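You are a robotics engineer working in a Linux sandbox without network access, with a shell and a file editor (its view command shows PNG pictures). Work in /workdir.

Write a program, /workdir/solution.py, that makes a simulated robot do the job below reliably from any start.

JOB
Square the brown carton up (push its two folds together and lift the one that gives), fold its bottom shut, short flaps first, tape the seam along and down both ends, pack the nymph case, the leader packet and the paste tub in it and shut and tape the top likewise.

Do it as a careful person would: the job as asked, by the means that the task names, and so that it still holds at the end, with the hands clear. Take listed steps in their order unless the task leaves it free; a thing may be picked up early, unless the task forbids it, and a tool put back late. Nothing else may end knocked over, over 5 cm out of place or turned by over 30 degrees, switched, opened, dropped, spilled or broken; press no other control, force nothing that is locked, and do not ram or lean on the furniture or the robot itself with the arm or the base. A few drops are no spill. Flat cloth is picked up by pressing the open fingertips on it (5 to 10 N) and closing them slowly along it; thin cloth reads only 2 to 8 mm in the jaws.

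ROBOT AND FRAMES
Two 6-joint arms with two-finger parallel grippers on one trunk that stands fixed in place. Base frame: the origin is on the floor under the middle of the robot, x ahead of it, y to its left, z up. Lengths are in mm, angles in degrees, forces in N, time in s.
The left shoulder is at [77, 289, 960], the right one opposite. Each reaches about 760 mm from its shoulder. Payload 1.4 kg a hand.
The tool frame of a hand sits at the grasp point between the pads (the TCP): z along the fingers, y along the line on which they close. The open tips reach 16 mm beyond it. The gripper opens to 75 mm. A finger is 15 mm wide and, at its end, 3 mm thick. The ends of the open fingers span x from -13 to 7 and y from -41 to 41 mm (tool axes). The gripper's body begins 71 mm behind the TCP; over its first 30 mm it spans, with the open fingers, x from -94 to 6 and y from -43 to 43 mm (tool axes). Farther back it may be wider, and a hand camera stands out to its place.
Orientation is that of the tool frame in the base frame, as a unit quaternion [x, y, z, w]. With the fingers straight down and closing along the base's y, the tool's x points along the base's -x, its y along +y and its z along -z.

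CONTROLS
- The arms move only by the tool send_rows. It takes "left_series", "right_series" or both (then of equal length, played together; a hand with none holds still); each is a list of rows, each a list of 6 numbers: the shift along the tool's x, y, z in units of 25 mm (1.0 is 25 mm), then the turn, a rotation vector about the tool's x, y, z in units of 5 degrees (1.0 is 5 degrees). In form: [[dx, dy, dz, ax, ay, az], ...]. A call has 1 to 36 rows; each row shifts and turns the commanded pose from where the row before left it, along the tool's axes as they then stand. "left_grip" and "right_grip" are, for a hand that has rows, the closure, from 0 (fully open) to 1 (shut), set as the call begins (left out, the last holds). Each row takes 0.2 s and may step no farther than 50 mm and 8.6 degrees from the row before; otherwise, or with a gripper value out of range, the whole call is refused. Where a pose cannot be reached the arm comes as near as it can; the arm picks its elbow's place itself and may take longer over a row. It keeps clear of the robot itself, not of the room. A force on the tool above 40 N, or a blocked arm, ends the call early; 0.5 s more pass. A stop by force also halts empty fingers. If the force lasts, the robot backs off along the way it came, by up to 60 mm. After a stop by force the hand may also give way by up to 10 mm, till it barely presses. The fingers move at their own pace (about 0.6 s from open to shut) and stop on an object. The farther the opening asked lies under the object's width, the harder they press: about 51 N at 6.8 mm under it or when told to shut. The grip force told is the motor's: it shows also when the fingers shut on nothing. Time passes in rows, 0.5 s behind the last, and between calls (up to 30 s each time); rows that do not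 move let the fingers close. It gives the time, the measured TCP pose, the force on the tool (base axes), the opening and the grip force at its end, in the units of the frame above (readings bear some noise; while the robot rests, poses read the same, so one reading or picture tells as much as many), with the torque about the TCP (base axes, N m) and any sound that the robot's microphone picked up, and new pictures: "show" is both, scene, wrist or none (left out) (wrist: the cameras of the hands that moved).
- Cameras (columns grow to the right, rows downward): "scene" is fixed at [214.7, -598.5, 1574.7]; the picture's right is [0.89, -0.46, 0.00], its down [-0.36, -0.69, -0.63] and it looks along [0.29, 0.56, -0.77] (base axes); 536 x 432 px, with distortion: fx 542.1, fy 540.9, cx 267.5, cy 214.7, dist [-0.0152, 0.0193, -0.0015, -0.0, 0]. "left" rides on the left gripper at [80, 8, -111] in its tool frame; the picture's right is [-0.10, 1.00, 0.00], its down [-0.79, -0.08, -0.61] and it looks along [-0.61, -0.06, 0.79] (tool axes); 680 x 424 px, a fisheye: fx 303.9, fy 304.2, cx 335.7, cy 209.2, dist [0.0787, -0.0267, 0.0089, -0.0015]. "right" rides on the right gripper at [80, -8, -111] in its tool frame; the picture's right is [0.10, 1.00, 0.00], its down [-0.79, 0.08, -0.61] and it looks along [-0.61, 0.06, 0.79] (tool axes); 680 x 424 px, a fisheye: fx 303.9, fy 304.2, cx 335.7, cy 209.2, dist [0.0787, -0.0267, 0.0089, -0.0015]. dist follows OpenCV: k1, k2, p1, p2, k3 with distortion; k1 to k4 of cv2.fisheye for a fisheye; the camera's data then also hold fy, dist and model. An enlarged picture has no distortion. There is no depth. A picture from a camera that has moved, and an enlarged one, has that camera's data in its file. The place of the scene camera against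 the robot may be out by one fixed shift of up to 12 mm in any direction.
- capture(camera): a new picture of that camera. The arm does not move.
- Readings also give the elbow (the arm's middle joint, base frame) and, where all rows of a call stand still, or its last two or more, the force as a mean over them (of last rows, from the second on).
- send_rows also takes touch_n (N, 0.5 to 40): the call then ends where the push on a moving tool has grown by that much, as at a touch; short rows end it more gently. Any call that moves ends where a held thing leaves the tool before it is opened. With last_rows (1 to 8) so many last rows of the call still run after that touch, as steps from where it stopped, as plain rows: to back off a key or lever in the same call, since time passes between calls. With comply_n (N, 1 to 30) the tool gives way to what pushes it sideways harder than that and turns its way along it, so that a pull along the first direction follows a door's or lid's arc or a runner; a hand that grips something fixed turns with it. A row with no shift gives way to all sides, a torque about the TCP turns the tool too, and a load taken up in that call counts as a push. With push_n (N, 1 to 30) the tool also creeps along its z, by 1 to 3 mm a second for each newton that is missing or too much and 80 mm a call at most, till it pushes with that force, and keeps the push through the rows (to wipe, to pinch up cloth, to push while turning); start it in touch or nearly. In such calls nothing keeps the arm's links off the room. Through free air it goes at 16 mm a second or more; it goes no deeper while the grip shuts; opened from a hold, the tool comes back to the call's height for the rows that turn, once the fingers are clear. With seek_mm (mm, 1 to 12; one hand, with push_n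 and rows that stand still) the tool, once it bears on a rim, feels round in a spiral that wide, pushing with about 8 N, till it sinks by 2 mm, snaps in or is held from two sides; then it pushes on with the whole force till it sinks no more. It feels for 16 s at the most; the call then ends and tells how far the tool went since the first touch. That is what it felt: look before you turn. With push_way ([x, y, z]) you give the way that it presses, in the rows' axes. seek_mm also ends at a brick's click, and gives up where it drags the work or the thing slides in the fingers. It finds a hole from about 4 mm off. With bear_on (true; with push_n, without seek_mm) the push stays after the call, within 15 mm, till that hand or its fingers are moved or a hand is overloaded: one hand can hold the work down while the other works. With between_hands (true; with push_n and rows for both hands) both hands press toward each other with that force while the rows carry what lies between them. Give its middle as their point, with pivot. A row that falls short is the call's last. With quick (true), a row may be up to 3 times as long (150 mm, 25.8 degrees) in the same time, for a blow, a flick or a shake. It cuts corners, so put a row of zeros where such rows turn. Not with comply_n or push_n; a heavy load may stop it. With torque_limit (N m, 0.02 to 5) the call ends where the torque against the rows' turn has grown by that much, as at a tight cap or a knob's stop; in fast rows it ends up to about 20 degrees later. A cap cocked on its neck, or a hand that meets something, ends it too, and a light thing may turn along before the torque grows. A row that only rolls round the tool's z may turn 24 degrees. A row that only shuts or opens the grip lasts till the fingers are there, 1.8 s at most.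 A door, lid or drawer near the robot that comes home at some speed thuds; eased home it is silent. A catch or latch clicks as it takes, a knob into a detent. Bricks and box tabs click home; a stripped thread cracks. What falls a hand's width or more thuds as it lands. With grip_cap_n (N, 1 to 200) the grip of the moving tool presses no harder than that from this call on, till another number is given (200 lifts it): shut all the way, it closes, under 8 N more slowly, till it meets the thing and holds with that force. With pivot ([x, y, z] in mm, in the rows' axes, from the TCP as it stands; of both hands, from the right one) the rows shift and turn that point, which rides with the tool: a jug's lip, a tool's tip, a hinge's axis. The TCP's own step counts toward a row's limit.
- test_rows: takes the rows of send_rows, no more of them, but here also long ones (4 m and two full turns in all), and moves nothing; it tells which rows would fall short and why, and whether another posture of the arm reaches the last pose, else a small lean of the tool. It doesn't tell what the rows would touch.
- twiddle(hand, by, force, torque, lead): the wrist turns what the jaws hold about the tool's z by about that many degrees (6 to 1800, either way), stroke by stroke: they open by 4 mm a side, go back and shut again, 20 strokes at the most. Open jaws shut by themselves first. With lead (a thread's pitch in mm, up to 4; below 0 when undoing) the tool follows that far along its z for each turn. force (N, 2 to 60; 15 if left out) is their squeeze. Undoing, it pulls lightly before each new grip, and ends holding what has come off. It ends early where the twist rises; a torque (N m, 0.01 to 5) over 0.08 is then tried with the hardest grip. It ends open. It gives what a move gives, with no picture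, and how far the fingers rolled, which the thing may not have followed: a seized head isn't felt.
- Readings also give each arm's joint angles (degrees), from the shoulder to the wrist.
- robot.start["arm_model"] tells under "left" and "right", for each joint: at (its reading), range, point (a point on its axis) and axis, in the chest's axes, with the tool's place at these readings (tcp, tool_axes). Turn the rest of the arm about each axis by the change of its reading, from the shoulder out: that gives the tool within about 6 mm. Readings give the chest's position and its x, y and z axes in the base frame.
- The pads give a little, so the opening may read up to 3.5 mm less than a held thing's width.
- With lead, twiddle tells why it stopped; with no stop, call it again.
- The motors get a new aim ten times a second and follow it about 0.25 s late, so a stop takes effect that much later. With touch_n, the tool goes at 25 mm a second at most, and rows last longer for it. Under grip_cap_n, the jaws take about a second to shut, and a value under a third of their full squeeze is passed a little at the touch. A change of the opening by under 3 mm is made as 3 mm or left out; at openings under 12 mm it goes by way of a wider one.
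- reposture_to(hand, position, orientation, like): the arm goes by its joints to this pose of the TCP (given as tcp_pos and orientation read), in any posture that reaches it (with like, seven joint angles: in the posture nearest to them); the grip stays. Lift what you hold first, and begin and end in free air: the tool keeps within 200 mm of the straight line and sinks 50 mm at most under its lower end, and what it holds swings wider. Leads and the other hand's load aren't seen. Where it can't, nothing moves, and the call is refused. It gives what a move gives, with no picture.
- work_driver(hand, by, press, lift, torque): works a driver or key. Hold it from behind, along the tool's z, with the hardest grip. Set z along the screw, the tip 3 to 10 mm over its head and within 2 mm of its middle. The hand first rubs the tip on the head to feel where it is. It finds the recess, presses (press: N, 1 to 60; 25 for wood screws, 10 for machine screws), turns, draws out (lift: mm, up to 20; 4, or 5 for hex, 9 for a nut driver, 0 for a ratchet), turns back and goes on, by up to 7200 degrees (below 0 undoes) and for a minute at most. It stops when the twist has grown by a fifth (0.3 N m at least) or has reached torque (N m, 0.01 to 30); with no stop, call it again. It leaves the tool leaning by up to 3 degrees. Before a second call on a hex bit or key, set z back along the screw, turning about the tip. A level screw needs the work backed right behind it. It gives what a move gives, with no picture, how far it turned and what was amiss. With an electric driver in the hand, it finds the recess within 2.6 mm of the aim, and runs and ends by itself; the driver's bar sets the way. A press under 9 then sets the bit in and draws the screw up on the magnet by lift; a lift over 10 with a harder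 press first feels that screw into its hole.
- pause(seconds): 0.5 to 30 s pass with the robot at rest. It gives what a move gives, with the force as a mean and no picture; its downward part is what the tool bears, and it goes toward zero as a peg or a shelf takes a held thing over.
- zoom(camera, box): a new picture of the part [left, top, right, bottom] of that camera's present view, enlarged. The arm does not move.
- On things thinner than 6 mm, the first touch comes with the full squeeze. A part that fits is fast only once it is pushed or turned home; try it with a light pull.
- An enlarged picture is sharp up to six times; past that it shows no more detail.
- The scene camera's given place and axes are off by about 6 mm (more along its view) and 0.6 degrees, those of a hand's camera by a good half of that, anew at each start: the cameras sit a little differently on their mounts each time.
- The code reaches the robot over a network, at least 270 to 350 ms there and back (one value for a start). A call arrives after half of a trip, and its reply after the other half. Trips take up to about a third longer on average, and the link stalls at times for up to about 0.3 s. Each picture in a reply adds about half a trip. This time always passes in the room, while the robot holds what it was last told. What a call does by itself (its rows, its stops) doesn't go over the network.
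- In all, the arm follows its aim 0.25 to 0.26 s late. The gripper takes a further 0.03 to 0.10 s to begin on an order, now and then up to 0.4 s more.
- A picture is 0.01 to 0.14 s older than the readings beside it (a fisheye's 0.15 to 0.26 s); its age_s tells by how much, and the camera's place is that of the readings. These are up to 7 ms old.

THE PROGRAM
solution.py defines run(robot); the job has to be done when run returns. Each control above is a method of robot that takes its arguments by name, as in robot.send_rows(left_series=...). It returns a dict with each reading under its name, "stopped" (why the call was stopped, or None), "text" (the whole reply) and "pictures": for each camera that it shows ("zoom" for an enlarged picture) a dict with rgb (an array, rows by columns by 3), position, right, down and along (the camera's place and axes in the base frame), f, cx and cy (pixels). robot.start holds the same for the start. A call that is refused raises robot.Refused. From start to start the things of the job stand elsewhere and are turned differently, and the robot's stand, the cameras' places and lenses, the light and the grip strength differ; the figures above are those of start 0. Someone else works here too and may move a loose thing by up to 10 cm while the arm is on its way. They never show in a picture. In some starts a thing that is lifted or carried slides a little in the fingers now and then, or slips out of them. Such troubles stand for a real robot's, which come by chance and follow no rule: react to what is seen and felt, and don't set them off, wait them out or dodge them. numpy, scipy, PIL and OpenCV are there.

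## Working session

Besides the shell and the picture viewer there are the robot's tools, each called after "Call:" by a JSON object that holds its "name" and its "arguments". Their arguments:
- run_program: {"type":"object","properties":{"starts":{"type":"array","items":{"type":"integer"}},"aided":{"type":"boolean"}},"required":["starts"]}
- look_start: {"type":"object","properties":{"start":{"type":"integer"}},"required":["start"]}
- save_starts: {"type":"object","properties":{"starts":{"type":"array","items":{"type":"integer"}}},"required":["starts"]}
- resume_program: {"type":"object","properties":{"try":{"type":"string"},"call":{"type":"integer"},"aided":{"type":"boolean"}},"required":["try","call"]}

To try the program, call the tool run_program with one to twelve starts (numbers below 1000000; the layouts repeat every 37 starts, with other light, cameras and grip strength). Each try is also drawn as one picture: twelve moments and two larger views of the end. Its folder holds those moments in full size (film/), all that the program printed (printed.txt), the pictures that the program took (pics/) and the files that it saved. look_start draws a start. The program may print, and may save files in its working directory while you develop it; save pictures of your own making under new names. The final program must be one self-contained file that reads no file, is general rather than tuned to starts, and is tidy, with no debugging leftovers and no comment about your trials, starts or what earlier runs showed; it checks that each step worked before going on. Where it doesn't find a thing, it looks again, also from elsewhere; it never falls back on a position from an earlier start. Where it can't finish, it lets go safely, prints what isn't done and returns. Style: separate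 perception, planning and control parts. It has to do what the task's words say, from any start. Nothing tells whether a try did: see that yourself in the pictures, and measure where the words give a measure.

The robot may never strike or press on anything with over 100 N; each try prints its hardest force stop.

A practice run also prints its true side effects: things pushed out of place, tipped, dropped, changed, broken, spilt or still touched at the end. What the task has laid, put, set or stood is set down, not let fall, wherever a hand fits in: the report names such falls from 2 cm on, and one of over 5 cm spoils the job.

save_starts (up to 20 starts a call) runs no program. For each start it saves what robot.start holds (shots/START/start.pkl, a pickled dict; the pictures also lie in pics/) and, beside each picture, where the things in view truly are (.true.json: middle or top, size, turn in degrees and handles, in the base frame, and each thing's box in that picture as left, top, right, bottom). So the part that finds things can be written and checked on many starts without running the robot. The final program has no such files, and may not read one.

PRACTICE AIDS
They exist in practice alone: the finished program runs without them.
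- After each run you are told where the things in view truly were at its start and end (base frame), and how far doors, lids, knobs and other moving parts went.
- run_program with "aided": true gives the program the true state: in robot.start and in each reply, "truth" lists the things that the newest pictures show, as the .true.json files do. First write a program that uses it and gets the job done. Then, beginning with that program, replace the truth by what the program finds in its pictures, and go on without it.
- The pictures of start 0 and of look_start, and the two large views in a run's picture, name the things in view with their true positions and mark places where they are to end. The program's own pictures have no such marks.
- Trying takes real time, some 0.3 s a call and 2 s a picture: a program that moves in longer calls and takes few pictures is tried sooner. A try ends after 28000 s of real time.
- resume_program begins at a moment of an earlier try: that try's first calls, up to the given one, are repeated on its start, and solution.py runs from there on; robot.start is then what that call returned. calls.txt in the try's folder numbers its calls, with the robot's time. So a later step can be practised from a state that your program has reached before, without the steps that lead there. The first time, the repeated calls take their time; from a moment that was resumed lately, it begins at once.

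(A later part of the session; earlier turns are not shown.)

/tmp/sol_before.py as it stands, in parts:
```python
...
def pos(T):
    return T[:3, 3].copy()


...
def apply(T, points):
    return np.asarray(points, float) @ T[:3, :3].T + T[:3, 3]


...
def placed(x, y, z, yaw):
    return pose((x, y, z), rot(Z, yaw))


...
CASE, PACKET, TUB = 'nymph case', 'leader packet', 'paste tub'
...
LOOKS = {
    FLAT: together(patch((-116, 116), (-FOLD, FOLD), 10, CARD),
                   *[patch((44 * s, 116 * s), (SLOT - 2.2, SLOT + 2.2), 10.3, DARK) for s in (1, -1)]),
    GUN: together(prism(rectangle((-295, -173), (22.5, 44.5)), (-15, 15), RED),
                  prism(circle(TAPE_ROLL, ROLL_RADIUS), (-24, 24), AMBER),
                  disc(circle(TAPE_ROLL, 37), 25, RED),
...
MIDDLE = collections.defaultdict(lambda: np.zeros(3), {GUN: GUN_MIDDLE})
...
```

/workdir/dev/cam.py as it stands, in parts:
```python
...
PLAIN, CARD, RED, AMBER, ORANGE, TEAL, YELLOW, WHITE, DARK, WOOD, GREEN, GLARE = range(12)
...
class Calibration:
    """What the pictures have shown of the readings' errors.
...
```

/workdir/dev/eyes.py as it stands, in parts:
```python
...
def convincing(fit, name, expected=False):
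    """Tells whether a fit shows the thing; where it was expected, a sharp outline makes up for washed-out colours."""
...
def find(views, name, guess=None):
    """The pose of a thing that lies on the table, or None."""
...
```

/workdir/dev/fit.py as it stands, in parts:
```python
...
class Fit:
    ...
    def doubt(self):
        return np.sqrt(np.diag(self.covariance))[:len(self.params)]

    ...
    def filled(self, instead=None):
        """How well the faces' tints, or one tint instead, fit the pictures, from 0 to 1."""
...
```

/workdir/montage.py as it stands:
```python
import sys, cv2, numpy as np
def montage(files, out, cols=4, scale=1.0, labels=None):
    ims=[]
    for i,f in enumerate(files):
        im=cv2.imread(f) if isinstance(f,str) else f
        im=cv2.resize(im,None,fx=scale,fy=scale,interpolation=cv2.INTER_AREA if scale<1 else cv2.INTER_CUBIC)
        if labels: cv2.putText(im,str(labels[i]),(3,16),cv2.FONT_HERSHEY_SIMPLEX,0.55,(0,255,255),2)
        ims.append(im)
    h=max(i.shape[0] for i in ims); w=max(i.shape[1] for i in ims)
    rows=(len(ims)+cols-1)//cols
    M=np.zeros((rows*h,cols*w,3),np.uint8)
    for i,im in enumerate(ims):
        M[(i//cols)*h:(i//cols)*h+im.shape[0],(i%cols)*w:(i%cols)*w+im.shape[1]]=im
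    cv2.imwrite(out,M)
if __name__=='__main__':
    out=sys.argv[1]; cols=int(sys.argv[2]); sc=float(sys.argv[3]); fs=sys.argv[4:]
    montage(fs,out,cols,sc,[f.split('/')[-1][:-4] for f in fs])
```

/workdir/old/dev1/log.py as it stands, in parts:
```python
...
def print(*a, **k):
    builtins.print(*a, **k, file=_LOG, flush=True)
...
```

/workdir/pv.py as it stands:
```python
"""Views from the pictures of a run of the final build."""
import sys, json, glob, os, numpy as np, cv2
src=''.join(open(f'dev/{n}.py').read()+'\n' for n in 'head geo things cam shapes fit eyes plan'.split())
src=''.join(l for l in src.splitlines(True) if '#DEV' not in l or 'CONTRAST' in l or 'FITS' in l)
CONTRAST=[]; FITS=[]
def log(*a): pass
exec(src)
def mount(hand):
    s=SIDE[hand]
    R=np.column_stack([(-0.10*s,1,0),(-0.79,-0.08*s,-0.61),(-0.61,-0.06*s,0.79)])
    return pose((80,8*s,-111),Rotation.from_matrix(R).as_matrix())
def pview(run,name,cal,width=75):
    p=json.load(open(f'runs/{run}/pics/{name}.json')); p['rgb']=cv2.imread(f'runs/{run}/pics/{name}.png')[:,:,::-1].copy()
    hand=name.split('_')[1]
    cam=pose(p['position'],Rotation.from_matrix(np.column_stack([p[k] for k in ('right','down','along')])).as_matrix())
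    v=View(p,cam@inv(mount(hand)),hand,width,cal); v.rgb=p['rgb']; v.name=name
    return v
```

```bash
cd /workdir && P=runs/103_start369/pics; python3 montage.py view/a.png 3 0.75 $(for n in 364 368 371 375 378 381 390 399 407 415 420 429; do echo $P/${n}_right.png; done); python3 montage.py view/b.png 3 0.75 $P/439_left.png $P/440_right.png $P/444_right.png $P/448_right.png $P/457_right.png $P/468_right.png $P/475_right.png $P/484_right.png $P/494_right.png
```

```text
(no output)
```

View /workdir/view/a.png

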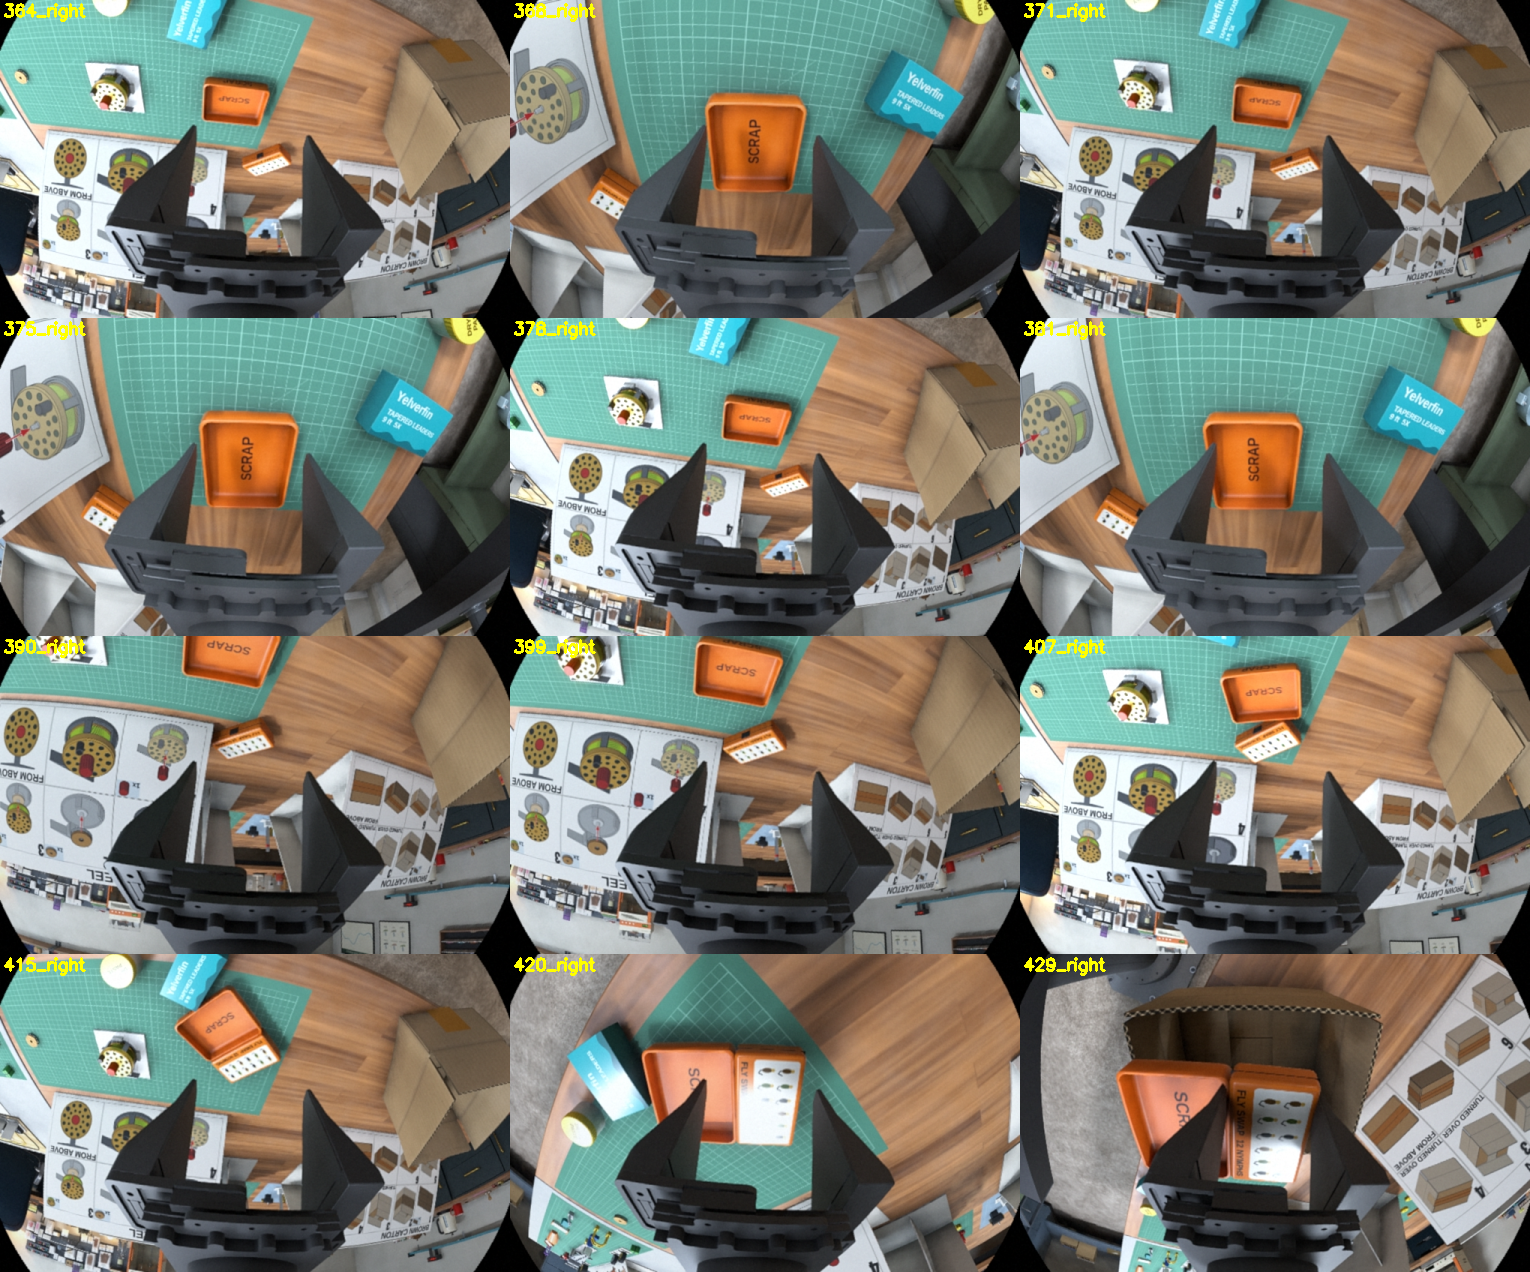

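View /workdir/view/b.png

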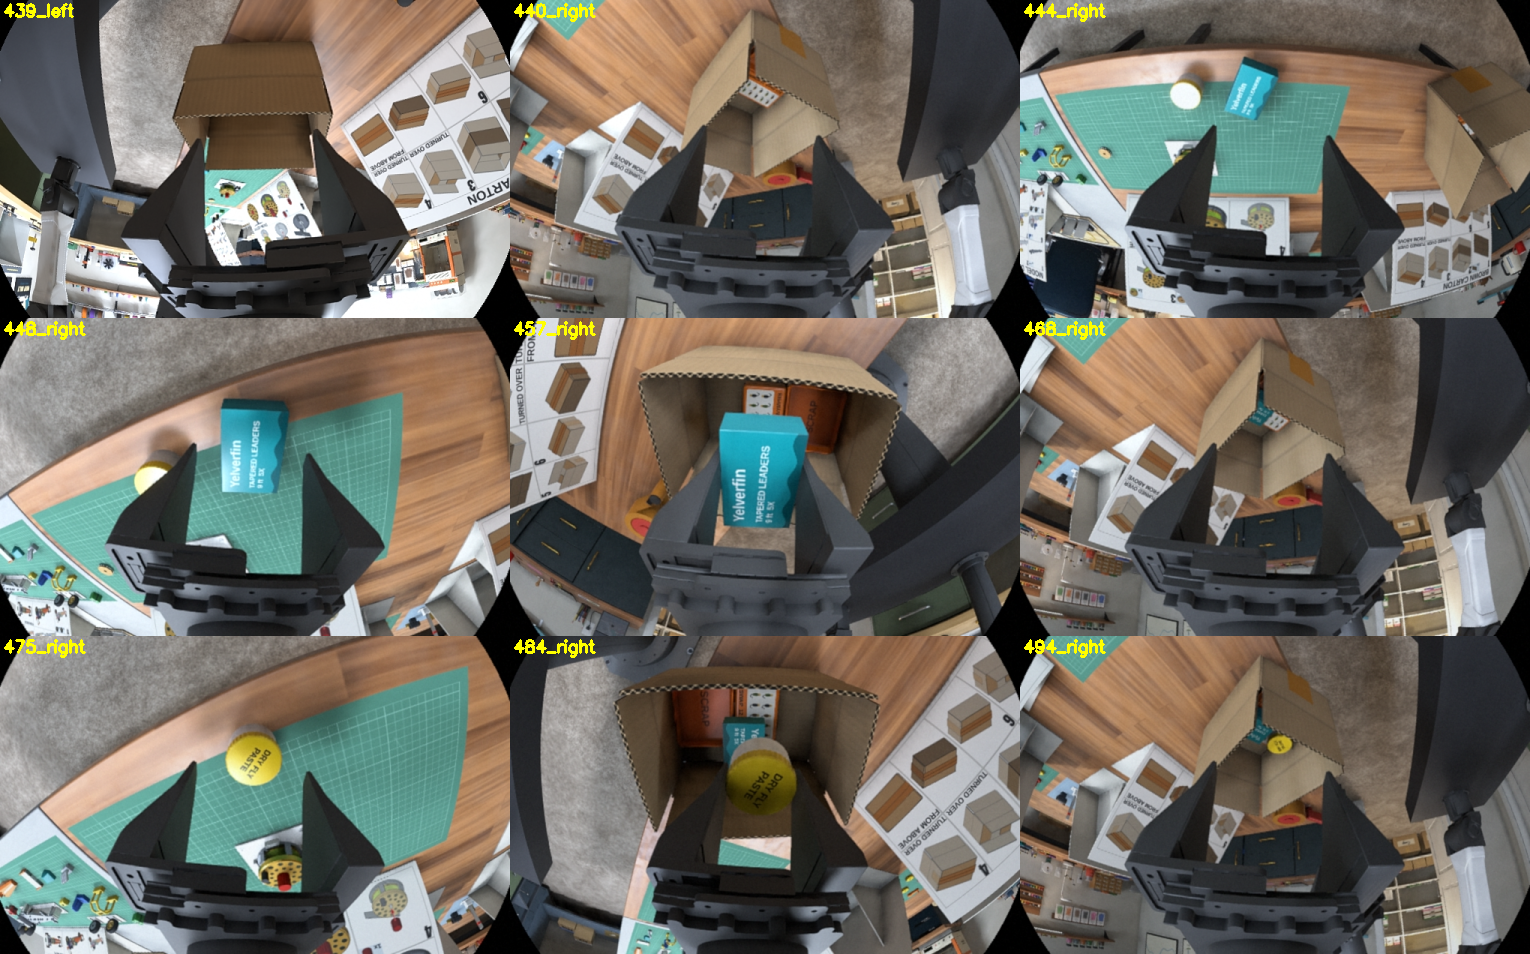

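```bash
cd /workdir && cat dev/things.py | grep -v '#DEV'; cat dev/eyes.py
```

```text
# ---------------------------------------------------------------- the things of the job

TABLE = 730.0

# The carton's frame lies in the middle of its walls: x along the seam, z to the end being worked on.
HALF_LONG, HALF_SHORT, BOARD, FLAP = 100.0, 70.0, 3.5, 70.0
SHORT_HINGE, LONG_HINGE = 42.0, 46.0
SHUT_FACE = LONG_HINGE + BOARD
ON_FLAPS, ON_BOTTOM = TABLE + LONG_HINGE + FLAP, TABLE + 48
# The flat carton's frame lies under its middle: the bottom flaps point along -x, the folds lie on y.
FOLD = HALF_LONG + HALF_SHORT
FLAT_SIZE = (2 * (LONG_HINGE + FLAP), 2 * FOLD, 11.0)

# The gun's frame lies in its roller: x from the handle to the roller, z along the roller's axis.
ROLLER, ROLLER_HALF = 12.0, 25.0
ON_WALL, ON_TOP = HALF_LONG + BOARD + ROLLER, SHUT_FACE + ROLLER
GUN_LEVEL = TABLE + 29
GUN_MIDDLE = vec(-141.5, 50.5, 0)
TAPE_ROLL = vec(-107.5, 60, 0)
GUN_WEIGHT = 5.0
ROLL_RADIUS = 54.0
GUN_OUTLINE = np.array([(x + r * cos(a), y + r * sin(a), 0) for a in range(0, 360, 30)
                        for x, y, r in ((0, 0, ROLLER), (-45, 25, 25), (*TAPE_ROLL[:2], ROLL_RADIUS))]
                       + [(u, v, 0) for u in range(-295, -160, 20) for v in (22, 45)])

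CASE, PACKET, TUB = 'nymph case', 'leader packet', 'paste tub'
SIZE = {CASE: (96.0, 56.0, 26.0), PACKET: (80.0, 52.0, 28.0), TUB: (45.0, 45.0, 32.0)}


# What a hand's camera sees of its own gripper, in the tool frame; a finger's y counts from its pad.
FINGER = [(x, y, z) for x, depth, z in ((7, 2, 16), (-13, 2, 16), (7, 23, -56), (7, 23, -75), (-60, 23, -71)) for y in (0, depth)]
PALM = [(x, y, z) for x in (-90, 6) for y in range(-42, 43, 14) for z in (-71, -100)]
# ---------------------------------------------------------------- perception: finding the things

CELL = 5.0
GRID = np.stack(np.meshgrid(np.arange(150, 900, CELL), np.arange(-720, 800, CELL), indexing='ij'), -1)


def from_above(view, layers, height):
    """Layers of a picture laid onto a level plane, and how sharply the camera sees each cell of it."""
    camera, points = view.corrected(), np.dstack([GRID, np.full(GRID.shape[:2], height)])
    pixels = view.project(points, camera)
    steep = (camera[2, 3] - height) / np.linalg.norm(points - pos(camera), axis=2)
    return [sampled(layer, pixels)[..., 0] for layer in layers], view.sees(pixels) * (steep > 0.33) * steep ** 3


def stencils(name, yaw):
    """For each tint of a thing, a filter that answers to its top view."""
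    faces, tint = LOOKS[name]
    corners = apply(pose(R=rot(Z, yaw)), faces - MIDDLE[name])[..., 1::-1] / CELL
    half = int(np.abs(corners).max()) + 8
    drawn = np.full((2 * half + 1,) * 2, PLAIN, np.uint8)
    for k in np.argsort(faces[..., 2].mean(1)):
        cv2.fillConvexPoly(drawn, np.rint(corners[k] + half).astype(np.int32), int(tint[k]))
    masks = {k: np.float32(drawn == k) for k in sorted(set(tint) - {PLAIN, DARK})}
    filters = {k: mask - 0.8 * blurred(mask, 4) for k, mask in masks.items()}
    return {k: f / np.abs(f).sum() / len(filters) for k, f in filters.items()}


def candidates(views, name, count):
    """The places and turns at which a thing's colours fit best in any one view."""
    best, turn = np.full(GRID.shape[:2], -1.0), np.zeros(GRID.shape[:2])
    filters = {yaw: stencils(name, yaw) for yaw in range(0, 15 if name == TUB else 360, 15)}
    for view in views:
        maps, sharp = from_above(view, view.tints[list(filters[0])], LEVEL[name] + LOOKS[name][0][..., 2].max() - 2)
        maps = [np.float32((m - 0.3) * (sharp > 0)) for m in maps]
        for yaw, group in filters.items():
            answer = sum(cv2.filter2D(m, -1, f, borderType=cv2.BORDER_CONSTANT) for m, f in zip(maps, group.values()))
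            turn, best = np.where(answer > best, yaw, turn), np.maximum(answer, best)
    found = []
    for _ in range(count):
        cell = np.unravel_index(best.argmax(), best.shape)
        found.append((*GRID[cell], turn[cell]))
        best[np.linalg.norm(GRID - GRID[cell], axis=2) < 55] = -1
    return found


def lying(name, params):
    return placed(*params[:2], LEVEL[name], params[2]) @ pose(-MIDDLE[name])


def fit_lying(views, name, guess):
    """The best fit of a lying thing near a guess of its x, y and yaw."""
    faces, tint = LOOKS[name]
    point = vec(*guess[:2], LEVEL[name])
    views = sorted(views, key=lambda v: np.linalg.norm(pos(v.camera) - point))
    views = views[:1] + [v for v in views[1:] if np.linalg.norm(pos(v.camera) - point) < 650]
    spread, turns = ((40, 40, 0.01), [0]) if name == TUB else ((40, 40, 20), (-21, -14, -7, 0, 7, 14, 21))
    fits = [Fit(views, lambda p: (apply(lying(name, p), faces), tint), vec(*guess) + Z * flip, spread)
            for flip in ((0, 180) if name in (FLAT, CASE) else (0,))]
    for fit in fits:
        fit.search(30, 30, turns).refine()
    fits.sort(key=lambda fit: -fit.score)
    fits[0].lead = fits[0].score - fits[-1].score  #DEV
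    return fits[0]


def convincing(fit, name, expected=False):
    """Tells whether a fit shows the thing; where it was expected, a sharp outline makes up for washed-out colours."""
    least = {GUN: 0.4, CASE: 0.5, TUB: 0.72}.get(name, 0.62)
    if expected and fit.share > 0.86 and np.linalg.norm(fit.params[:2] - fit.guess[:2]) < 15:
        least *= 0.65
    coloured = fit.filled() > least and (name != TUB or fit.filled(RED) < 0.015)
    return coloured and fit.share > 0.78 and fit.doubt()[:2].max() < 25 and fit.doubt()[2] < 5


def find(views, name, guess=None):
    """The pose of a thing that lies on the table, or None."""
    best = None if guess is None else fit_lying(views, name, (*apply(guess, MIDDLE[name])[:2], heading(guess[:3, 0])))
    FITS[:] = [best]  #DEV
    if best is None or not convincing(best, name, expected=True):
        fits = [fit_lying(views, name, place) for place in candidates(views, name, 3)]
        FITS[:] = fits  #DEV
        best = max((fit for fit in fits if convincing(fit, name)), key=lambda fit: fit.score * fit.share, default=None)
    if best is None:
        return None
    best.teach()
    return lying(name, best.params)


def shadowed(view, things):
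    """The cells of the table that these things, given by name and pose, hide from a view."""
    hidden, eye = np.zeros(GRID.shape[:2], np.uint8), pos(view.corrected())
    for name, T in things.items():
        rays = apply(T, LOOKS[name][0]).reshape(-1, 3) - eye
        cells = ((eye + rays * (TABLE - eye[2]) / rays[:, 2:])[:, :2] - GRID[0, 0]) / CELL
        cv2.fillConvexPoly(hidden, cv2.convexHull(np.rint(cells[:, ::-1]).astype(np.int32)), 1)
    return cv2.dilate(hidden, np.ones((5, 5))) > 0


class Ground:
    """The table without the loose things: its near edge, the foot of what stands behind, its bare parts and its mat."""

    def __init__(self, views, loose):
        bare, mat, steps, weight = 0.0, 0.0, 0.0, 1e-3
        for view in views:
            warmth = view.colour[..., 0] + 2.5 * view.colour[..., 2] - view.colour[..., 1]
            (wood, green, glare, warmth), sharp = from_above(view, (*view.tints[[WOOD, GREEN, GLARE]], warmth), TABLE)
            hidden = shadowed(view, loose)
            trust = sharp * np.where(hidden, 0.04, 1 - 0.95 * glare)
            bare, weight = bare + trust * np.where(hidden, 1, np.maximum(wood, green)), weight + trust
            mat = mat + trust * ~hidden * green
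            whole = cv2.erode(np.float32(sharp * ~hidden), np.ones((5, 1)))
            steps = steps + whole * np.clip(np.roll(warmth, -1, 0) - np.roll(warmth, 1, 0), -0.5, 0.5)
        xs, ys = GRID[:, 0, 0], GRID[0, :, 1]
        steps = steps[:, np.abs(ys) < 400].sum(1) / weight[:, np.abs(ys) < 400].sum(1)
        self.edge = xs[np.argmax(steps * (xs > 195) * (xs < 450))]
        free = cv2.medianBlur(np.uint8(bare / weight > 0.5), 5) * (GRID[..., 0] > self.edge)
        _, parts, sizes, _ = cv2.connectedComponentsWithStats(cv2.morphologyEx(free, cv2.MORPH_OPEN, np.ones((3, 3))))
        free = np.uint8(parts == 1 + np.argmax(sizes[1:, cv2.CC_STAT_AREA]))
        behind = (free == 0) & (GRID[..., 0] > self.edge + 200) | (GRID[..., 0] == xs[-1])
        self.back = np.percentile(xs[behind.argmax(0)][(ys > -100) & (ys < 350)], 30) - CELL
        _, parts, sizes, _ = cv2.connectedComponentsWithStats(1 - free)
        free[sizes[parts, cv2.CC_STAT_AREA] < 12] = 1
        self.clearance = CELL * (cv2.distanceTransform(free, cv2.DIST_L2, 5) - cv2.distanceTransform(1 - free, cv2.DIST_L2, 5))
        self.mat = np.float32(cv2.medianBlur(np.uint8(mat / weight > 0.5), 7))

    def room(self, points):
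        """How far these points all lie from what is not bare table."""
        return float(sampled(self.clearance, (points - GRID[0, 0])[:, ::-1] / CELL).min())

    def on_mat(self, points):
        return sampled(self.mat, (points - GRID[0, 0])[:, ::-1] / CELL).max() > 0.3


def carton_fit(views, guess, spread):
    return Fit(views, lambda params: guess.changed(params).shape(), guess.params(), spread)


def tape_seen(views, carton):
    """The share of the near end, the seam and the far end that shows tape; NaN for a part that is hidden."""
    wall, shares = HALF_LONG + BOARD, []
    ends = [vec(*[(s * wall, 0, SHUT_FACE - z) for z in range(9, 30, 4)]) for s in (-1, 1)]
    for line, out in ((ends[0], -X), (vec(*[(x, 0, SHUT_FACE) for x in range(-90, 91, 6)]), Z), (ends[1], X)):
        points = apply(carton.pose, line[:, None] + np.outer((-8, 8, -40, 40), Y))
        contrast = np.full(len(line), np.nan)
        for view in views:
            camera = view.corrected()
            pixels = view.project(points, camera)
            colour = sampled(blurred(view.colour, 1.5), pixels)
            differs = np.linalg.norm(colour[:, :2, None] - colour[:, None, 2:], axis=3).min((1, 2))
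            facing = unit(pos(camera) - points.mean((0, 1))) @ carton.pose[:3, :3] @ out > 0.2
            contrast = np.fmax(contrast, np.where(view.sees(pixels).all(1) & facing, differs, np.nan))
        shown = contrast[~np.isnan(contrast)]
        CONTRAST.append(np.round(np.percentile(shown, (10, 90)), 2) if len(shown) else None)  #DEV
        shares.append((shown > 0.11).mean() if len(shown) > len(line) / 2 else np.nan)
    return vec(*shares)


def lies_inside(view, carton, name):
    """Tells whether a view into the open carton shows an item's colours."""
    points = apply(carton.pose, [(x, y, -10) for x in range(-84, 85, 4) for y in range(-60, 61, 4)])
    shown = sampled(view.tints[np.setdiff1d(LOOKS[name][1], PLAIN)].max(0), view.project(points, view.corrected()))
    return 16 * (shown > 0.7).sum() > 0.2 * SIZE[name][0] * SIZE[name][1]


def fit_carton(views, guess):
    """The squared carton near a guess, or None."""
    def taped(fit, least):
        return min(fit.params[6:8]) > least and tape_seen(views, guess.changed(fit.params))[1] > 0.7

    FITS[:] = []  #DEV
    for reach, turn in ((40, 15), (120, 45)):
        fit = carton_fit(views, guess, (reach, reach, turn, 8, 5, 5, 5, 5))
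        fit.search(reach, 20, np.arange(-turn, turn + 1, 5)).refine((9, 6, 4))
        for _ in range(0 if taped(fit, 78) else 3):
            moves = [fit.scan(4 + flap, np.arange(-36, 121 if flap < 2 else 91, 6.0), CARD) for flap in (2, 3, 0, 1)]
            fit.refine((6, 4, 3))
            if max(moves) < 15:
                break
        if guess.changed(fit.params).shut() or taped(fit, 62):
            fit.fix(slice(4, 8), (98, 98, 90, 90)).refine((4, 3))
        FITS.append(fit)  #DEV
        if fit.share > 0.72 and fit.filled() > 0.55:
            fit.teach()
            return guess.changed(fit.params)
    return None


def follow_carton(view, carton):
    """The carton, which has hardly moved, in a view from close by, and the fit that found it; or None twice."""
    fit = carton_fit([view], carton, (7, 7, 2.5, 1, 0.01, 0.01, 0.01, 0.01)).search(10, 10, (-4, 0, 4)).refine((6, 4, 3))
    FITS[:] = [fit]  #DEV
    return (carton.changed(fit.params), fit) if fit.share > 0.6 else (None, None)


def find_roller(fit, U, resting):
    """Where the roller of the gun near U is, in the view of a fit of the carton; its height is known if it is resting."""
    faces, tint = ROLLER_LOOK
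    roller = Fit(fit.views, lambda p: (apply(pose(p, U[:3, :3]), faces), tint), pos(U), (18, 15, 2 if resting else 10))
    roller.errors, roller.expected, roller.scatter = fit.errors, fit.errors.ravel(), 0.01 * np.eye(6)
    roller.search(32, 8, [0] if resting else (-12, 0, 12)).refine((12, 9, 6, 4))
    FITS[:] = [roller]  #DEV
    return roller.params if roller.share > 0.62 and roller.score > 100 else None
```

```bash
cd /workdir && cat dev/shapes.py; sed -n 64,260p dev/fit.py
```

```text
# ---------------------------------------------------------------- perception: how the things look
# A shape is a pair: an array of flat four-cornered faces, and the tint of each.

def patch(xs, ys, z, tint):
    return vec([(xs[i], ys[j], z) for i, j in ((0, 0), (1, 0), (1, 1), (0, 1))]), [tint]


def disc(ring, z, tint):
    n = len(ring)
    return vec(*[[(*ring[i], z) for i in (k, k + 1, n - 2 - k, n - 1 - k)] for k in range(n // 2 - 1)]), [tint] * (n // 2 - 1)


def band(ring, zs, tint):
    sides = zip(ring, np.roll(ring, -1, 0))
    return vec(*[[(*a, zs[0]), (*b, zs[0]), (*b, zs[1]), (*a, zs[1])] for a, b in sides]), [tint] * len(ring)


def circle(centre, radius, n=14):
    return vec(*centre[:2]) + radius * (1 + 3.3 / n ** 2) * vec(*[(cos(a), sin(a)) for a in np.arange(n) * 360 / n])


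def rectangle(xs, ys):
    return patch(xs, ys, 0, PLAIN)[0][0, :, :2]


def together(*shapes):
    return np.vstack([faces for faces, _ in shapes]), np.concatenate([tint for _, tint in shapes])


def prism(ring, zs, tint):
    return together(disc(ring, zs[1], tint), band(ring, zs, tint))


def block(size, tint):
    x, y, z = np.outer(size, (-0.5, 0.5))
    return prism(rectangle(x, y), z, tint)


FLAT, GUN = 'flat carton', 'tape gun'
SLOT = HALF_LONG - HALF_SHORT
LOOKS = {
    FLAT: together(patch((-116, 116), (-FOLD, FOLD), 10, CARD),
                   *[patch((44 * s, 116 * s), (SLOT - 2.2, SLOT + 2.2), 10.3, DARK) for s in (1, -1)]),
    GUN: together(prism(rectangle((-295, -173), (22.5, 44.5)), (-15, 15), RED),
                  prism(circle(TAPE_ROLL, ROLL_RADIUS), (-24, 24), AMBER),
                  disc(circle(TAPE_ROLL, 37), 25, RED),
                  disc(circle((0, 0), ROLLER, 8), ROLLER_HALF, DARK)),
    CASE: together(block((94, 54, 26), ORANGE), patch((-43, 43), (-13, 24), 13.3, WHITE)),
    PACKET: block(SIZE[PACKET], TEAL),
    TUB: together(prism(circle((0, 0), 22.5), (8, 16), YELLOW), band(circle((0, 0), 21.5), (-16, 8), PLAIN))}
TAPE_RUN = vec((-50, -4.3), *[(12.5 * cos(a), 12.5 * sin(a)) for a in range(-99, 46, 24)])
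ROLLER_LOOK = together(prism(circle((0, 0), ROLLER), (-26.5, 26.5), DARK), [part[:-1] for part in band(TAPE_RUN, (-24, 24), AMBER)])
LEVEL = {FLAT: TABLE, GUN: GUN_LEVEL, **{name: TABLE + size[2] / 2 for name, size in SIZE.items()}}
MIDDLE = collections.defaultdict(lambda: np.zeros(3), {GUN: GUN_MIDDLE})


class Carton(collections.namedtuple('Carton', 'pose shear shorts longs legs', defaults=(0.0, (0.0, 0.0), (0.0, 0.0), 0.0))):
    """The squared carton. Its flaps' angles are listed +x, -x and +y, -y; legs is that of the other end's."""

    def offset(self):
        """How far the shear shifts the middle of the -y wall along x."""
        return -HALF_SHORT * sin(self.shear)

    def standing(self):
        return self.pose[2, 2] > 0.5

    def shut(self):
        return min(self.longs) > 78

    def params(self):
        return vec(*self.pose[:2, 3], 0, self.shear, *self.shorts, *self.longs)

    def changed(self, params):
        P = pose((*params[:2], self.pose[2, 3]), rot(Z, params[2]) @ self.pose[:3, :3])
        return Carton(P, params[3], tuple(params[4:6]), tuple(params[6:8]), self.legs)

    def shape(self):
        """The outer faces of the four flaps, the four walls and the other end's flaps."""
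        across = vec(sin(self.shear), cos(self.shear), 0)
        sides = [(s * HALF_LONG * X, s * np.cross(across, Z), HALF_SHORT * across, SHORT_HINGE) for s in (1, -1)]
        sides += [(s * HALF_SHORT * across, s * Y, HALF_LONG * X, LONG_HINGE) for s in (1, -1)]
        flaps, walls, legs = [], [], []
        for (middle, out, half, hinge), angle in zip(sides, self.shorts + self.longs):
            roots = []
            for end, a, faces in ((Z, angle, flaps), (-Z, self.legs, legs)):
                root = middle + BOARD * out + end * (hinge + BOARD * sin(a))
                edge = root + FLAP * (end * cos(a) - out * sin(a)) - BOARD * out * (1 - cos(a))
                faces.append([root - half, root + half, edge + half, edge - half])
                roots.append(root)
            wide = half + BOARD * unit(half)
            walls.append([roots[1] - wide, roots[1] + wide, roots[0] + wide, roots[0] - wide])
        return apply(self.pose, flaps + walls + legs), np.full(12, CARD)
    def image(self, faces, camera):
        """The points in the picture, and the normals that lead out of their faces."""
        points = self.points(faces)
        inward = points + 0.02 * (faces[self.face].mean(1) - points)
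        pixels, ahead, within = self.view.project(np.stack([points, self.points(faces, 0.02), inward]), camera)
        normals = (ahead - pixels)[:, ::-1] * (1, -1)
        normals *= np.sign((normals * (pixels - within)).sum(1))[:, None]
        return pixels, normals / (np.linalg.norm(normals, axis=1, keepdims=True) + 1e-12)

    def evidence(self, pixels, normals, reach):
        """How much each place along the normals, up to reach pixels either way, looks like the edge."""
        steps = np.arange(-reach - 3, reach + 4)[:, None, None] * normals[:, None, None]
        places = pixels[:, None, None] + steps + vec(-3, -1, 1, 3)[:, None] * (normals[:, ::-1] * (1, -1))[:, None, None]
        colour = sampled(self.view.colour, places).mean(2)
        step = np.linalg.norm(colour[:, 4:-2] - colour[:, 2:-4], axis=2)
        tint = np.zeros(colour.shape[:2])
        for k in set(self.inner) | set(self.outer):
            sign = (self.inner == k) * 1.0 - (self.outer == k)
            tint += sign[:, None] * sampled(self.view.tints[k], places).mean((2, 3))
        change = (tint[:, :-6] + tint[:, 1:-5] - tint[:, 5:-1] - tint[:, 6:]) / 2
        return step / (step + 0.15) + 0.5 * change

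    def support(self, faces, camera, reach=2):
        """The evidence at each point, less what any place would give."""
        if not len(self):
            return np.zeros(0)
        return self.evidence(*self.image(faces, camera), reach).max(1) - 0.4


def edge_maps(view):
    """Pictures at a third of the size: the edges in each of eight directions, then the tints."""
    if not hasattr(view, 'maps'):
        smooth = blurred(view.colour, 1.2)
        dx, dy = (cv2.Sobel(smooth, -1, *order, scale=0.3) for order in ((1, 0), (0, 1)))
        steps = [np.linalg.norm(dx * cos(a) + dy * sin(a), axis=2) for a in np.arange(8) * 22.5]
        steps = [np.maximum(steps[k] - 0.8 * steps[k - 4], 0) for k in range(8)]
        edges = [blurred(cv2.dilate(s / (s + 0.08), np.ones((5, 5))), 2) for s in steps]
        maps = [(e - 0.8 * blurred(e, 12)) * view.clear for e in edges]
        maps += [0.5 * (blurred(t, 2) - 0.5 * blurred(t, 12)) * view.clear for t in view.tints]
        view.maps = np.pad(np.array(maps, np.float32)[:, ::3, ::3], ((0, 0), (40, 40), (40, 40)))
    return view.maps


def best_shift(outline, faces, camera, slack):
    """The score and the shift in the picture at which an outline fits best; slack is the shift's spread."""
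    pixels, normals = outline.image(faces, camera)
    reach = int(min(slack * 0.75, 16)) + 1
    windows = np.lib.stride_tricks.sliding_window_view(edge_maps(outline.view), (2 * reach + 1,) * 2, (1, 2))

    def total(layer, places):
        column, row = (np.rint(places / 3).astype(int) + 40 - reach).T
        return windows[layer, row.clip(0, windows.shape[1] - 1), column.clip(0, windows.shape[2] - 1)].sum(0)

    scores = total(np.rint(np.arctan2(normals[:, 1], normals[:, 0]) * 8 / np.pi).astype(int) % 8, pixels)
    for tint, sign in ((outline.inner, -1), (outline.outer, 1)):
        m = (outline.inner != outline.outer) & (tint != PLAIN)
        scores += total(8 + tint[m], (pixels + 4 * sign * normals)[m]) - total(8 + tint[m], (pixels - 4 * sign * normals)[m])
    shifts = 3.0 * np.stack(np.meshgrid(*[np.arange(-reach, reach + 1)] * 2), -1)
    scores = scores * outline.spacing - 12 * (shifts ** 2).sum(2) / slack ** 2
    return scores.max(), shifts.reshape(-1, 2)[scores.argmax()]


class Fit:
    """Fits a shape's parameters, the first three being x, y and yaw, to pictures, together with the views' errors."""

    def __init__(self, views, shape, guess, spread):
        self.views, self.shape = views, shape
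        self.guess, self.spread = vec(*guess), vec(*spread)
        self.expected, self.scatter = views[0].calibration.expect(views)
        self.params, self.errors = self.guess.copy(), self.expected.reshape(-1, 6)
        self.covariance = block_diag(np.diag(self.spread ** 2), self.scatter)
        self.score = self.share = -1.0

    def camera(self, k, change=0.0):
        return self.views[k].corrected(self.errors[k] + change)

    def outlines(self, spacing):
        shape = self.shape(self.params)
        return [Outline(view, self.camera(k), shape, spacing) for k, view in enumerate(self.views)]

    def search(self, reach, step, yaws, spacing=9):
        """Tries places and turns round the guess."""
        offsets = np.arange(-(reach // step), reach // step + 1) * step
        moves = [vec(x, y, 0) for x in offsets for y in offsets if np.hypot(x, y) < reach + step / 2]
        cameras, best = [self.camera(k) for k in range(len(self.views))], (-np.inf,)
        ranges = np.linalg.norm([pos(c) - self.shape(self.guess)[0].mean((0, 1)) for c in cameras], axis=1)
        slacks = 6 * np.sqrt(np.diag(self.scatter).reshape(-1, 6)[:, :3].mean(1)) + 110 * step / ranges + 2
        for yaw in yaws:
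            self.params = self.guess + yaw * (np.arange(len(self.guess)) == 2)
            faces, outlines = self.shape(self.params)[0], self.outlines(spacing)
            for move in moves:
                found = [best_shift(o, faces + move, c, slack) if len(o) else (0, np.zeros(2))
                         for o, c, slack in zip(outlines, cameras, slacks)]
                score = sum(f[0] for f in found) - 6 * ((vec(*move[:2], yaw) / self.spread[:3]) ** 2).sum()
                if score > best[0]:
                    best = score, self.params + np.r_[move[:2], np.zeros(len(self.guess) - 2)], found, outlines
        _, self.params, found, outlines = best
        faces = self.shape(self.params)[0]
        aims = []
        for outline, camera, (_, shift) in zip(outlines, cameras, found):
            pixels, normals = outline.image(faces, camera)
            aims.append((pixels + shift, normals, np.full(len(outline), 0.5)))
        self.solve(outlines, aims, 3)
        return self

    def solve(self, outlines, aims, rounds=1):
        """Moves the outlines' points toward their aims: (pixels, normals, weights) for each picture."""
        n = len(self.params)
        prior = block_diag(np.diag(self.spread ** -2), np.linalg.inv(self.scatter))
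        for _ in range(rounds):
            moved = [self.shape(self.params + 0.1 * d)[0] for d in np.vstack([np.zeros(n), np.eye(n)])]
            H, g = prior.copy(), prior @ np.r_[self.guess - self.params, self.expected - self.errors.ravel()]
            for k, (outline, (pixels, normals, weights)) in enumerate(zip(outlines, aims)):
                points = np.array([outline.points(faces) for faces in moved])
                images = np.vstack([outline.view.project(points, self.camera(k)),
                                    [outline.view.project(points[0], self.camera(k, 0.1 * d)) for d in np.eye(6)]])
                misses = ((pixels - images) * normals).sum(2)
                J, used = (misses[0] - misses[1:]) / 0.1, np.r_[:n, n + 6 * k:n + 6 * k + 6]
                H[np.ix_(used, used)] += J * weights @ J.T
                g[used] += J * weights @ misses[0]
            self.covariance = np.linalg.inv(H)
            change = self.covariance @ g
            self.params, self.errors = self.params + change[:n], self.errors + change[n:].reshape(-1, 6)

    def refine(self, reaches=(9, 6, 4, 3), spacing=6):
        """Draws the outlines to the edges that lie near them."""
        for reach in reaches:
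            faces, outlines, aims = self.shape(self.params)[0], self.outlines(spacing), []
            offsets = np.arange(-reach, reach + 1)
            for k, outline in enumerate(outlines):
                pixels, normals = outline.image(faces, self.camera(k))
                if not len(outline):
                    aims.append((pixels, normals, np.zeros(0)))
                    continue
                odds = np.exp(7 * (outline.evidence(pixels, normals, reach) - 0.45) - 1.5 * (offsets / reach) ** 2)
                mean = odds @ offsets / odds.sum(1)
                scatter = odds @ offsets ** 2 / odds.sum(1) - mean ** 2
                weights = odds.sum(1) / (odds.sum(1) + 1.5 * reach) / (3 + scatter) / (1 + (2 * mean / reach) ** 2)
                aims.append((pixels + mean[:, None] * normals, normals, weights * spacing / 12))
            self.solve(outlines, aims, 2)
        support = self.support(spacing)
        self.score, self.share = support.sum() * spacing, (support > 0).sum() / (len(support) + 5)
        return self

    def support(self, spacing, reach=2):
        faces = self.shape(self.params)[0]
        return np.concatenate([o.support(faces, self.camera(k), reach) for k, o in enumerate(self.outlines(spacing))])

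    def covered(self, k, tint):
        """How well a view's pixels within the shape fit a tint; shadow and glare tell nothing."""
        view = self.views[k]
        hit, _ = first_hits(np.zeros(3), view.mesh_rays, apply(inv(self.camera(k)), self.shape(self.params)[0]))
        column, row = view.mesh[hit >= 0].T
        return np.minimum(view.tints[tint, row, column] + 0.5 * view.tints[[DARK, GLARE]][:, row, column].max(0), 0.6) - 0.5

    def scan(self, index, values, tint):
        """Sets one parameter to the value that leaves the fewest edges missing; returns how far it moved."""
        before, scores = self.params[index], []
        for value in values:
            self.params[index] = value
            edges = np.clip(10 * self.support(6, 3) - 0.5, -2, 0.7).sum()
            inside = sum(self.covered(k, tint).sum() for k in range(len(self.views)))
            scores.append(edges + 2 * inside - min(abs(value - self.guess[index]) / 5, 8))
        self.params[index] = self.guess[index] = values[np.argmax(scores)]
        return abs(self.params[index] - before)

    def fix(self, index, values):
        self.params[index] = self.guess[index] = values
        self.spread[index] = 0.01
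        return self

    def doubt(self):
        return np.sqrt(np.diag(self.covariance))[:len(self.params)]

    def teach(self):
        """Passes on to the calibration what this fit has shown."""
        n = len(self.params)
        self.views[0].calibration.learn(self.views, self.errors.ravel(), self.covariance[n:, n:])

    def filled(self, instead=None):
        """How well the faces' tints, or one tint instead, fit the pictures, from 0 to 1."""
        faces, tint = self.shape(self.params)
        fits = [np.zeros(3)]
        for k, view in enumerate(self.views):
            corners = view.project(faces, self.camera(k)).reshape(-1, 2)
            pixels = np.stack(np.meshgrid(*np.linspace(corners.min(0), corners.max(0), 24).T), -1).reshape(-1, 2)
            hit, _ = first_hits(pos(self.camera(k)), view.rays(pixels, self.camera(k)), faces)
            chosen = (hit >= 0) & (tint[hit] != PLAIN) & view.sees(pixels)
            column, row = np.rint(pixels[chosen]).astype(int).T
            wanted = instead or tint[hit[chosen]]
            fits.append(np.maximum(view.tints[wanted, row, column], 0.7 * np.isin(wanted, GLOSSY) * view.washed_out[row, column]))
        return np.concatenate(fits).mean()
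```

```bash
cd /workdir && export OMP_NUM_THREADS=1 && cat > t369.py <<'E'
from pv import *
np.set_printoptions(precision=1,suppress=True,linewidth=200)
cal=Calibration(); R='103_start369'
def rep(tag):
    for f in FITS:
        if f is None: continue
        print('  ',tag,f.params,'score',round(f.score),'share',round(f.share,2),'filled',round(f.filled(),2),'white',round(f.filled(WHITE),2),'orange',round(f.filled(ORANGE),2),'doubt',f.doubt(),convincing(f,CASE))
views=[pview(R,n,cal) for n in ('002_left','003_right','006_left','007_right','010_left','011_right')]
found=dict.fromkeys(LOOKS)
for n in LOOKS:
    found[n]=find(views,n,None)
    print(n, None if found[n] is None else apply(found[n],MIDDLE[n]))
    if n==CASE: rep('survey')
A=placed(560,-305,743,-87)
for n in (364,368,371,375,378,381):
    B=find([pview(R,f'{n}_right',cal)],CASE,A); print(n,None if B is None else pos(B)); rep(n)
E
python3 t369.py; grep -n "OVERVIEWS" -A3 dev/plan.py | head -20; python3 montage.py view/a.png 2 1.0 runs/103_start369/pics/0{02_left,03_right,06_left,07_right,10_left,11_right}.png; grep -n "def tints" -A50 dev/cam.py | head -90
```

```text
flat carton [487.8 181.3 730. ]
tape gun [577.2 493.  759. ]
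nymph case [ 548.7 -304.8  743. ]
   survey [ 548.7 -304.8  274.4] score 565 share 0.9 filled 0.55 white 0.0 orange 0.92 doubt [5.4 5.2 1.7] True
   survey [895.3 338.8 275.2] score 28 share 0.6 filled 0.09 white 0.47 orange 0.0 doubt [13.  10.9  5.3] False
   survey [ 366.4 -600.    89.9] score 104 share 0.64 filled 0.46 white 0.63 orange 0.0 doubt [7.7 8.1 2. ] False
leader packet [ 481.6 -163.8  744. ]
paste tub [410.5 -47.1 746. ]
364 [ 559.8 -304.5  743. ]
   364 [ 559.8 -304.5   92.4] score 266 share 0.82 filled 0.53 white 0.0 orange 0.98 doubt [4.6 3.9 1.8] True
368 None
   368 [ 872.6 -228.4   30.3] score -18 share 0.26 filled 0.36 white 0.96 orange 0.0 doubt [9.5 9.1 2.2] False
   368 [ 552.5 -304.4  453.7] score 339 share 0.73 filled 0.43 white 0.0 orange 0.99 doubt [3.2 3.4 1.1] False
   368 [ 727.  -314.1   30.6] score 109 share 0.59 filled 0.44 white 0.63 orange 0.0 doubt [3.5 4.9 1.2] False
371 [ 559.1 -305.8  743. ]
   371 [ 559.1 -305.8   90.2] score 267 share 0.81 filled 0.53 white 0.0 orange 0.99 doubt [4.6 3.8 1.8] True
375 None
   375 [ 877.7 -224.8   30.5] score -20 share 0.27 filled 0.37 white 0.97 orange 0.0 doubt [9.5 9.2 2.2] False
   375 [ 553.4 -304.3  273.4] score 270 share 0.58 filled 0.43 white 0.0 orange 0.97 doubt [3.2 3.4 1.2] False
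   375 [ 722.6 -316.7   31. ] score 118 share 0.61 filled 0.45 white 0.63 orange 0.0 doubt [3.4 4.8 1.2] False
378 [ 559.4 -305.4  743. ]
   378 [ 559.4 -305.4   90.8] score 267 share 0.82 filled 0.53 white 0.0 orange 0.98 doubt [4.6 3.9 1.8] True
381 None
   381 [ 815.2 -280.6  233.4] score -29 share 0.4 filled 0.34 white 0.81 orange 0.0 doubt [5.8 6.5 1.6] False
   381 [ 721.8 -316.9   30.1] score 118 share 0.61 filled 0.46 white 0.65 orange 0.0 doubt [3.5 4.9 1.2] False
   381 [ 550.5 -304.3  453.1] score 343 share 0.75 filled 0.43 white 0.01 orange 0.96 doubt [3.2 3.4 1.1] False
70:OVERVIEWS = (((330, 490, 70), (245, 430, 0), (280, 170, 25)),
71-             ((300, 400, 0), (400, 300, 80), (250, 120, -20)))
72-
73-
15:def tints(rgb, light, u, v):
16-    """How well each pixel fits each tint; light is its log brightness, u and v the log ratios red/green and green/blue."""
17-    grey = rising(np.hypot(u, v), 0.3, 0.15)
18-    rules = {PLAIN: [0 * u],
19-             CARD: [rising(v - u, -0.02, 0.08), rising(u, -0.08, 0.02), rising(v, 0.08, 0.16)],
20-             RED: [rising(u - v, 0.17, 0.4)],
21-             AMBER: [rising(v - u, 0.1, 0.3), rising(u, 0.15, 0.25)],
22-             ORANGE: [rising(u, 0.36, 0.48), rising(v, 0.2, 0.35)],
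23-             TEAL: [rising(u, -0.1, -0.25), rising(v + 0.05 * u, 0.05, 0.01)],
24-             YELLOW: [rising(v - 2 * u, 0.1, 0.3), rising(u, -0.1, -0.03), rising(rgb[..., 0], 60, 95)],
25-             WHITE: [grey, rising(light, 4.6, 4.9)],
26-             DARK: [rising(light, 4.45, 4.1)],
27-             WOOD: [rising(v - 1.3 * u, 0.04, -0.02), rising(u, 0.1, 0.17), rising(u, 0.5, 0.42)],
28-             GREEN: [rising(u, -0.15, -0.3)],
29-             GLARE: [rising(rgb[..., 0], 200, 235), rising(rgb[..., 1], 225, 245)]}
30-    fits = np.array([np.min(rules[k], axis=0) for k in sorted(rules)], np.float32)
31-    for k in GLOSSY:
32-        fits[k] = np.maximum(fits[k], fits[GLARE] * cv2.dilate(fits[k], np.ones((61, 61))))
33-    return fits
34-
35-
36-def washed_out(rgb):
37-    """How near each pixel is to the brightest that this picture shows."""
38-    level = rgb / np.percentile(rgb[::2, ::2], 99.9, axis=(0, 1)).clip(200)
39-    return np.minimum(rising(level[..., 0], 0.78, 0.88), rising(level[..., 1], 0.88, 0.95))
40-
41-
42-class Calibration:
43-    """What the pictures have shown of the readings' errors.
44-
45-    Each arm has six joint offsets, a sag, and a turn and a shift of the camera on its mount. The offsets turn
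46-    the tool but hardly shift it where it points down ahead of the shoulder.
47-    """
48-
49-    def __init__(self):
50-        self.zeroed = {h: jacobian(h, pose((400, 300 * SIDE[h], 800), DOWN)) * vec(0, 0, 0, 1, 1, 1)[:, None] for h in HANDS}
51-        spread = vec(0.6, 0.7, 0.6, 2.9, 1.7, 1.8, 3.5, 0.4, 0.4, 0.4, 2.5, 2.5, 3.5)
52-        self.mean, self.untaught = np.tile(-3.0 * (np.arange(13) == 6), 2), np.diag(np.tile(spread, 2) ** 2)
53-        self.covariance = self.untaught
54-        self.casts = {h: [] for h in HANDS}
55-
56-    def cast(self, hand, grey):
57-        """A camera's colour cast, from this and all earlier readings of what is known to be grey."""
58-        self.casts[hand].append(grey)
59-        return np.mean(self.casts[hand], axis=0)
60-
61-    def effect(self, hand, T, camera=None):
62-        """The matrix that gives the turn and the shift of a tool or its camera."""
63-        mount = np.zeros((6, 6))
64-        if camera is not None:
65-            axes = camera[:3, :3]
```

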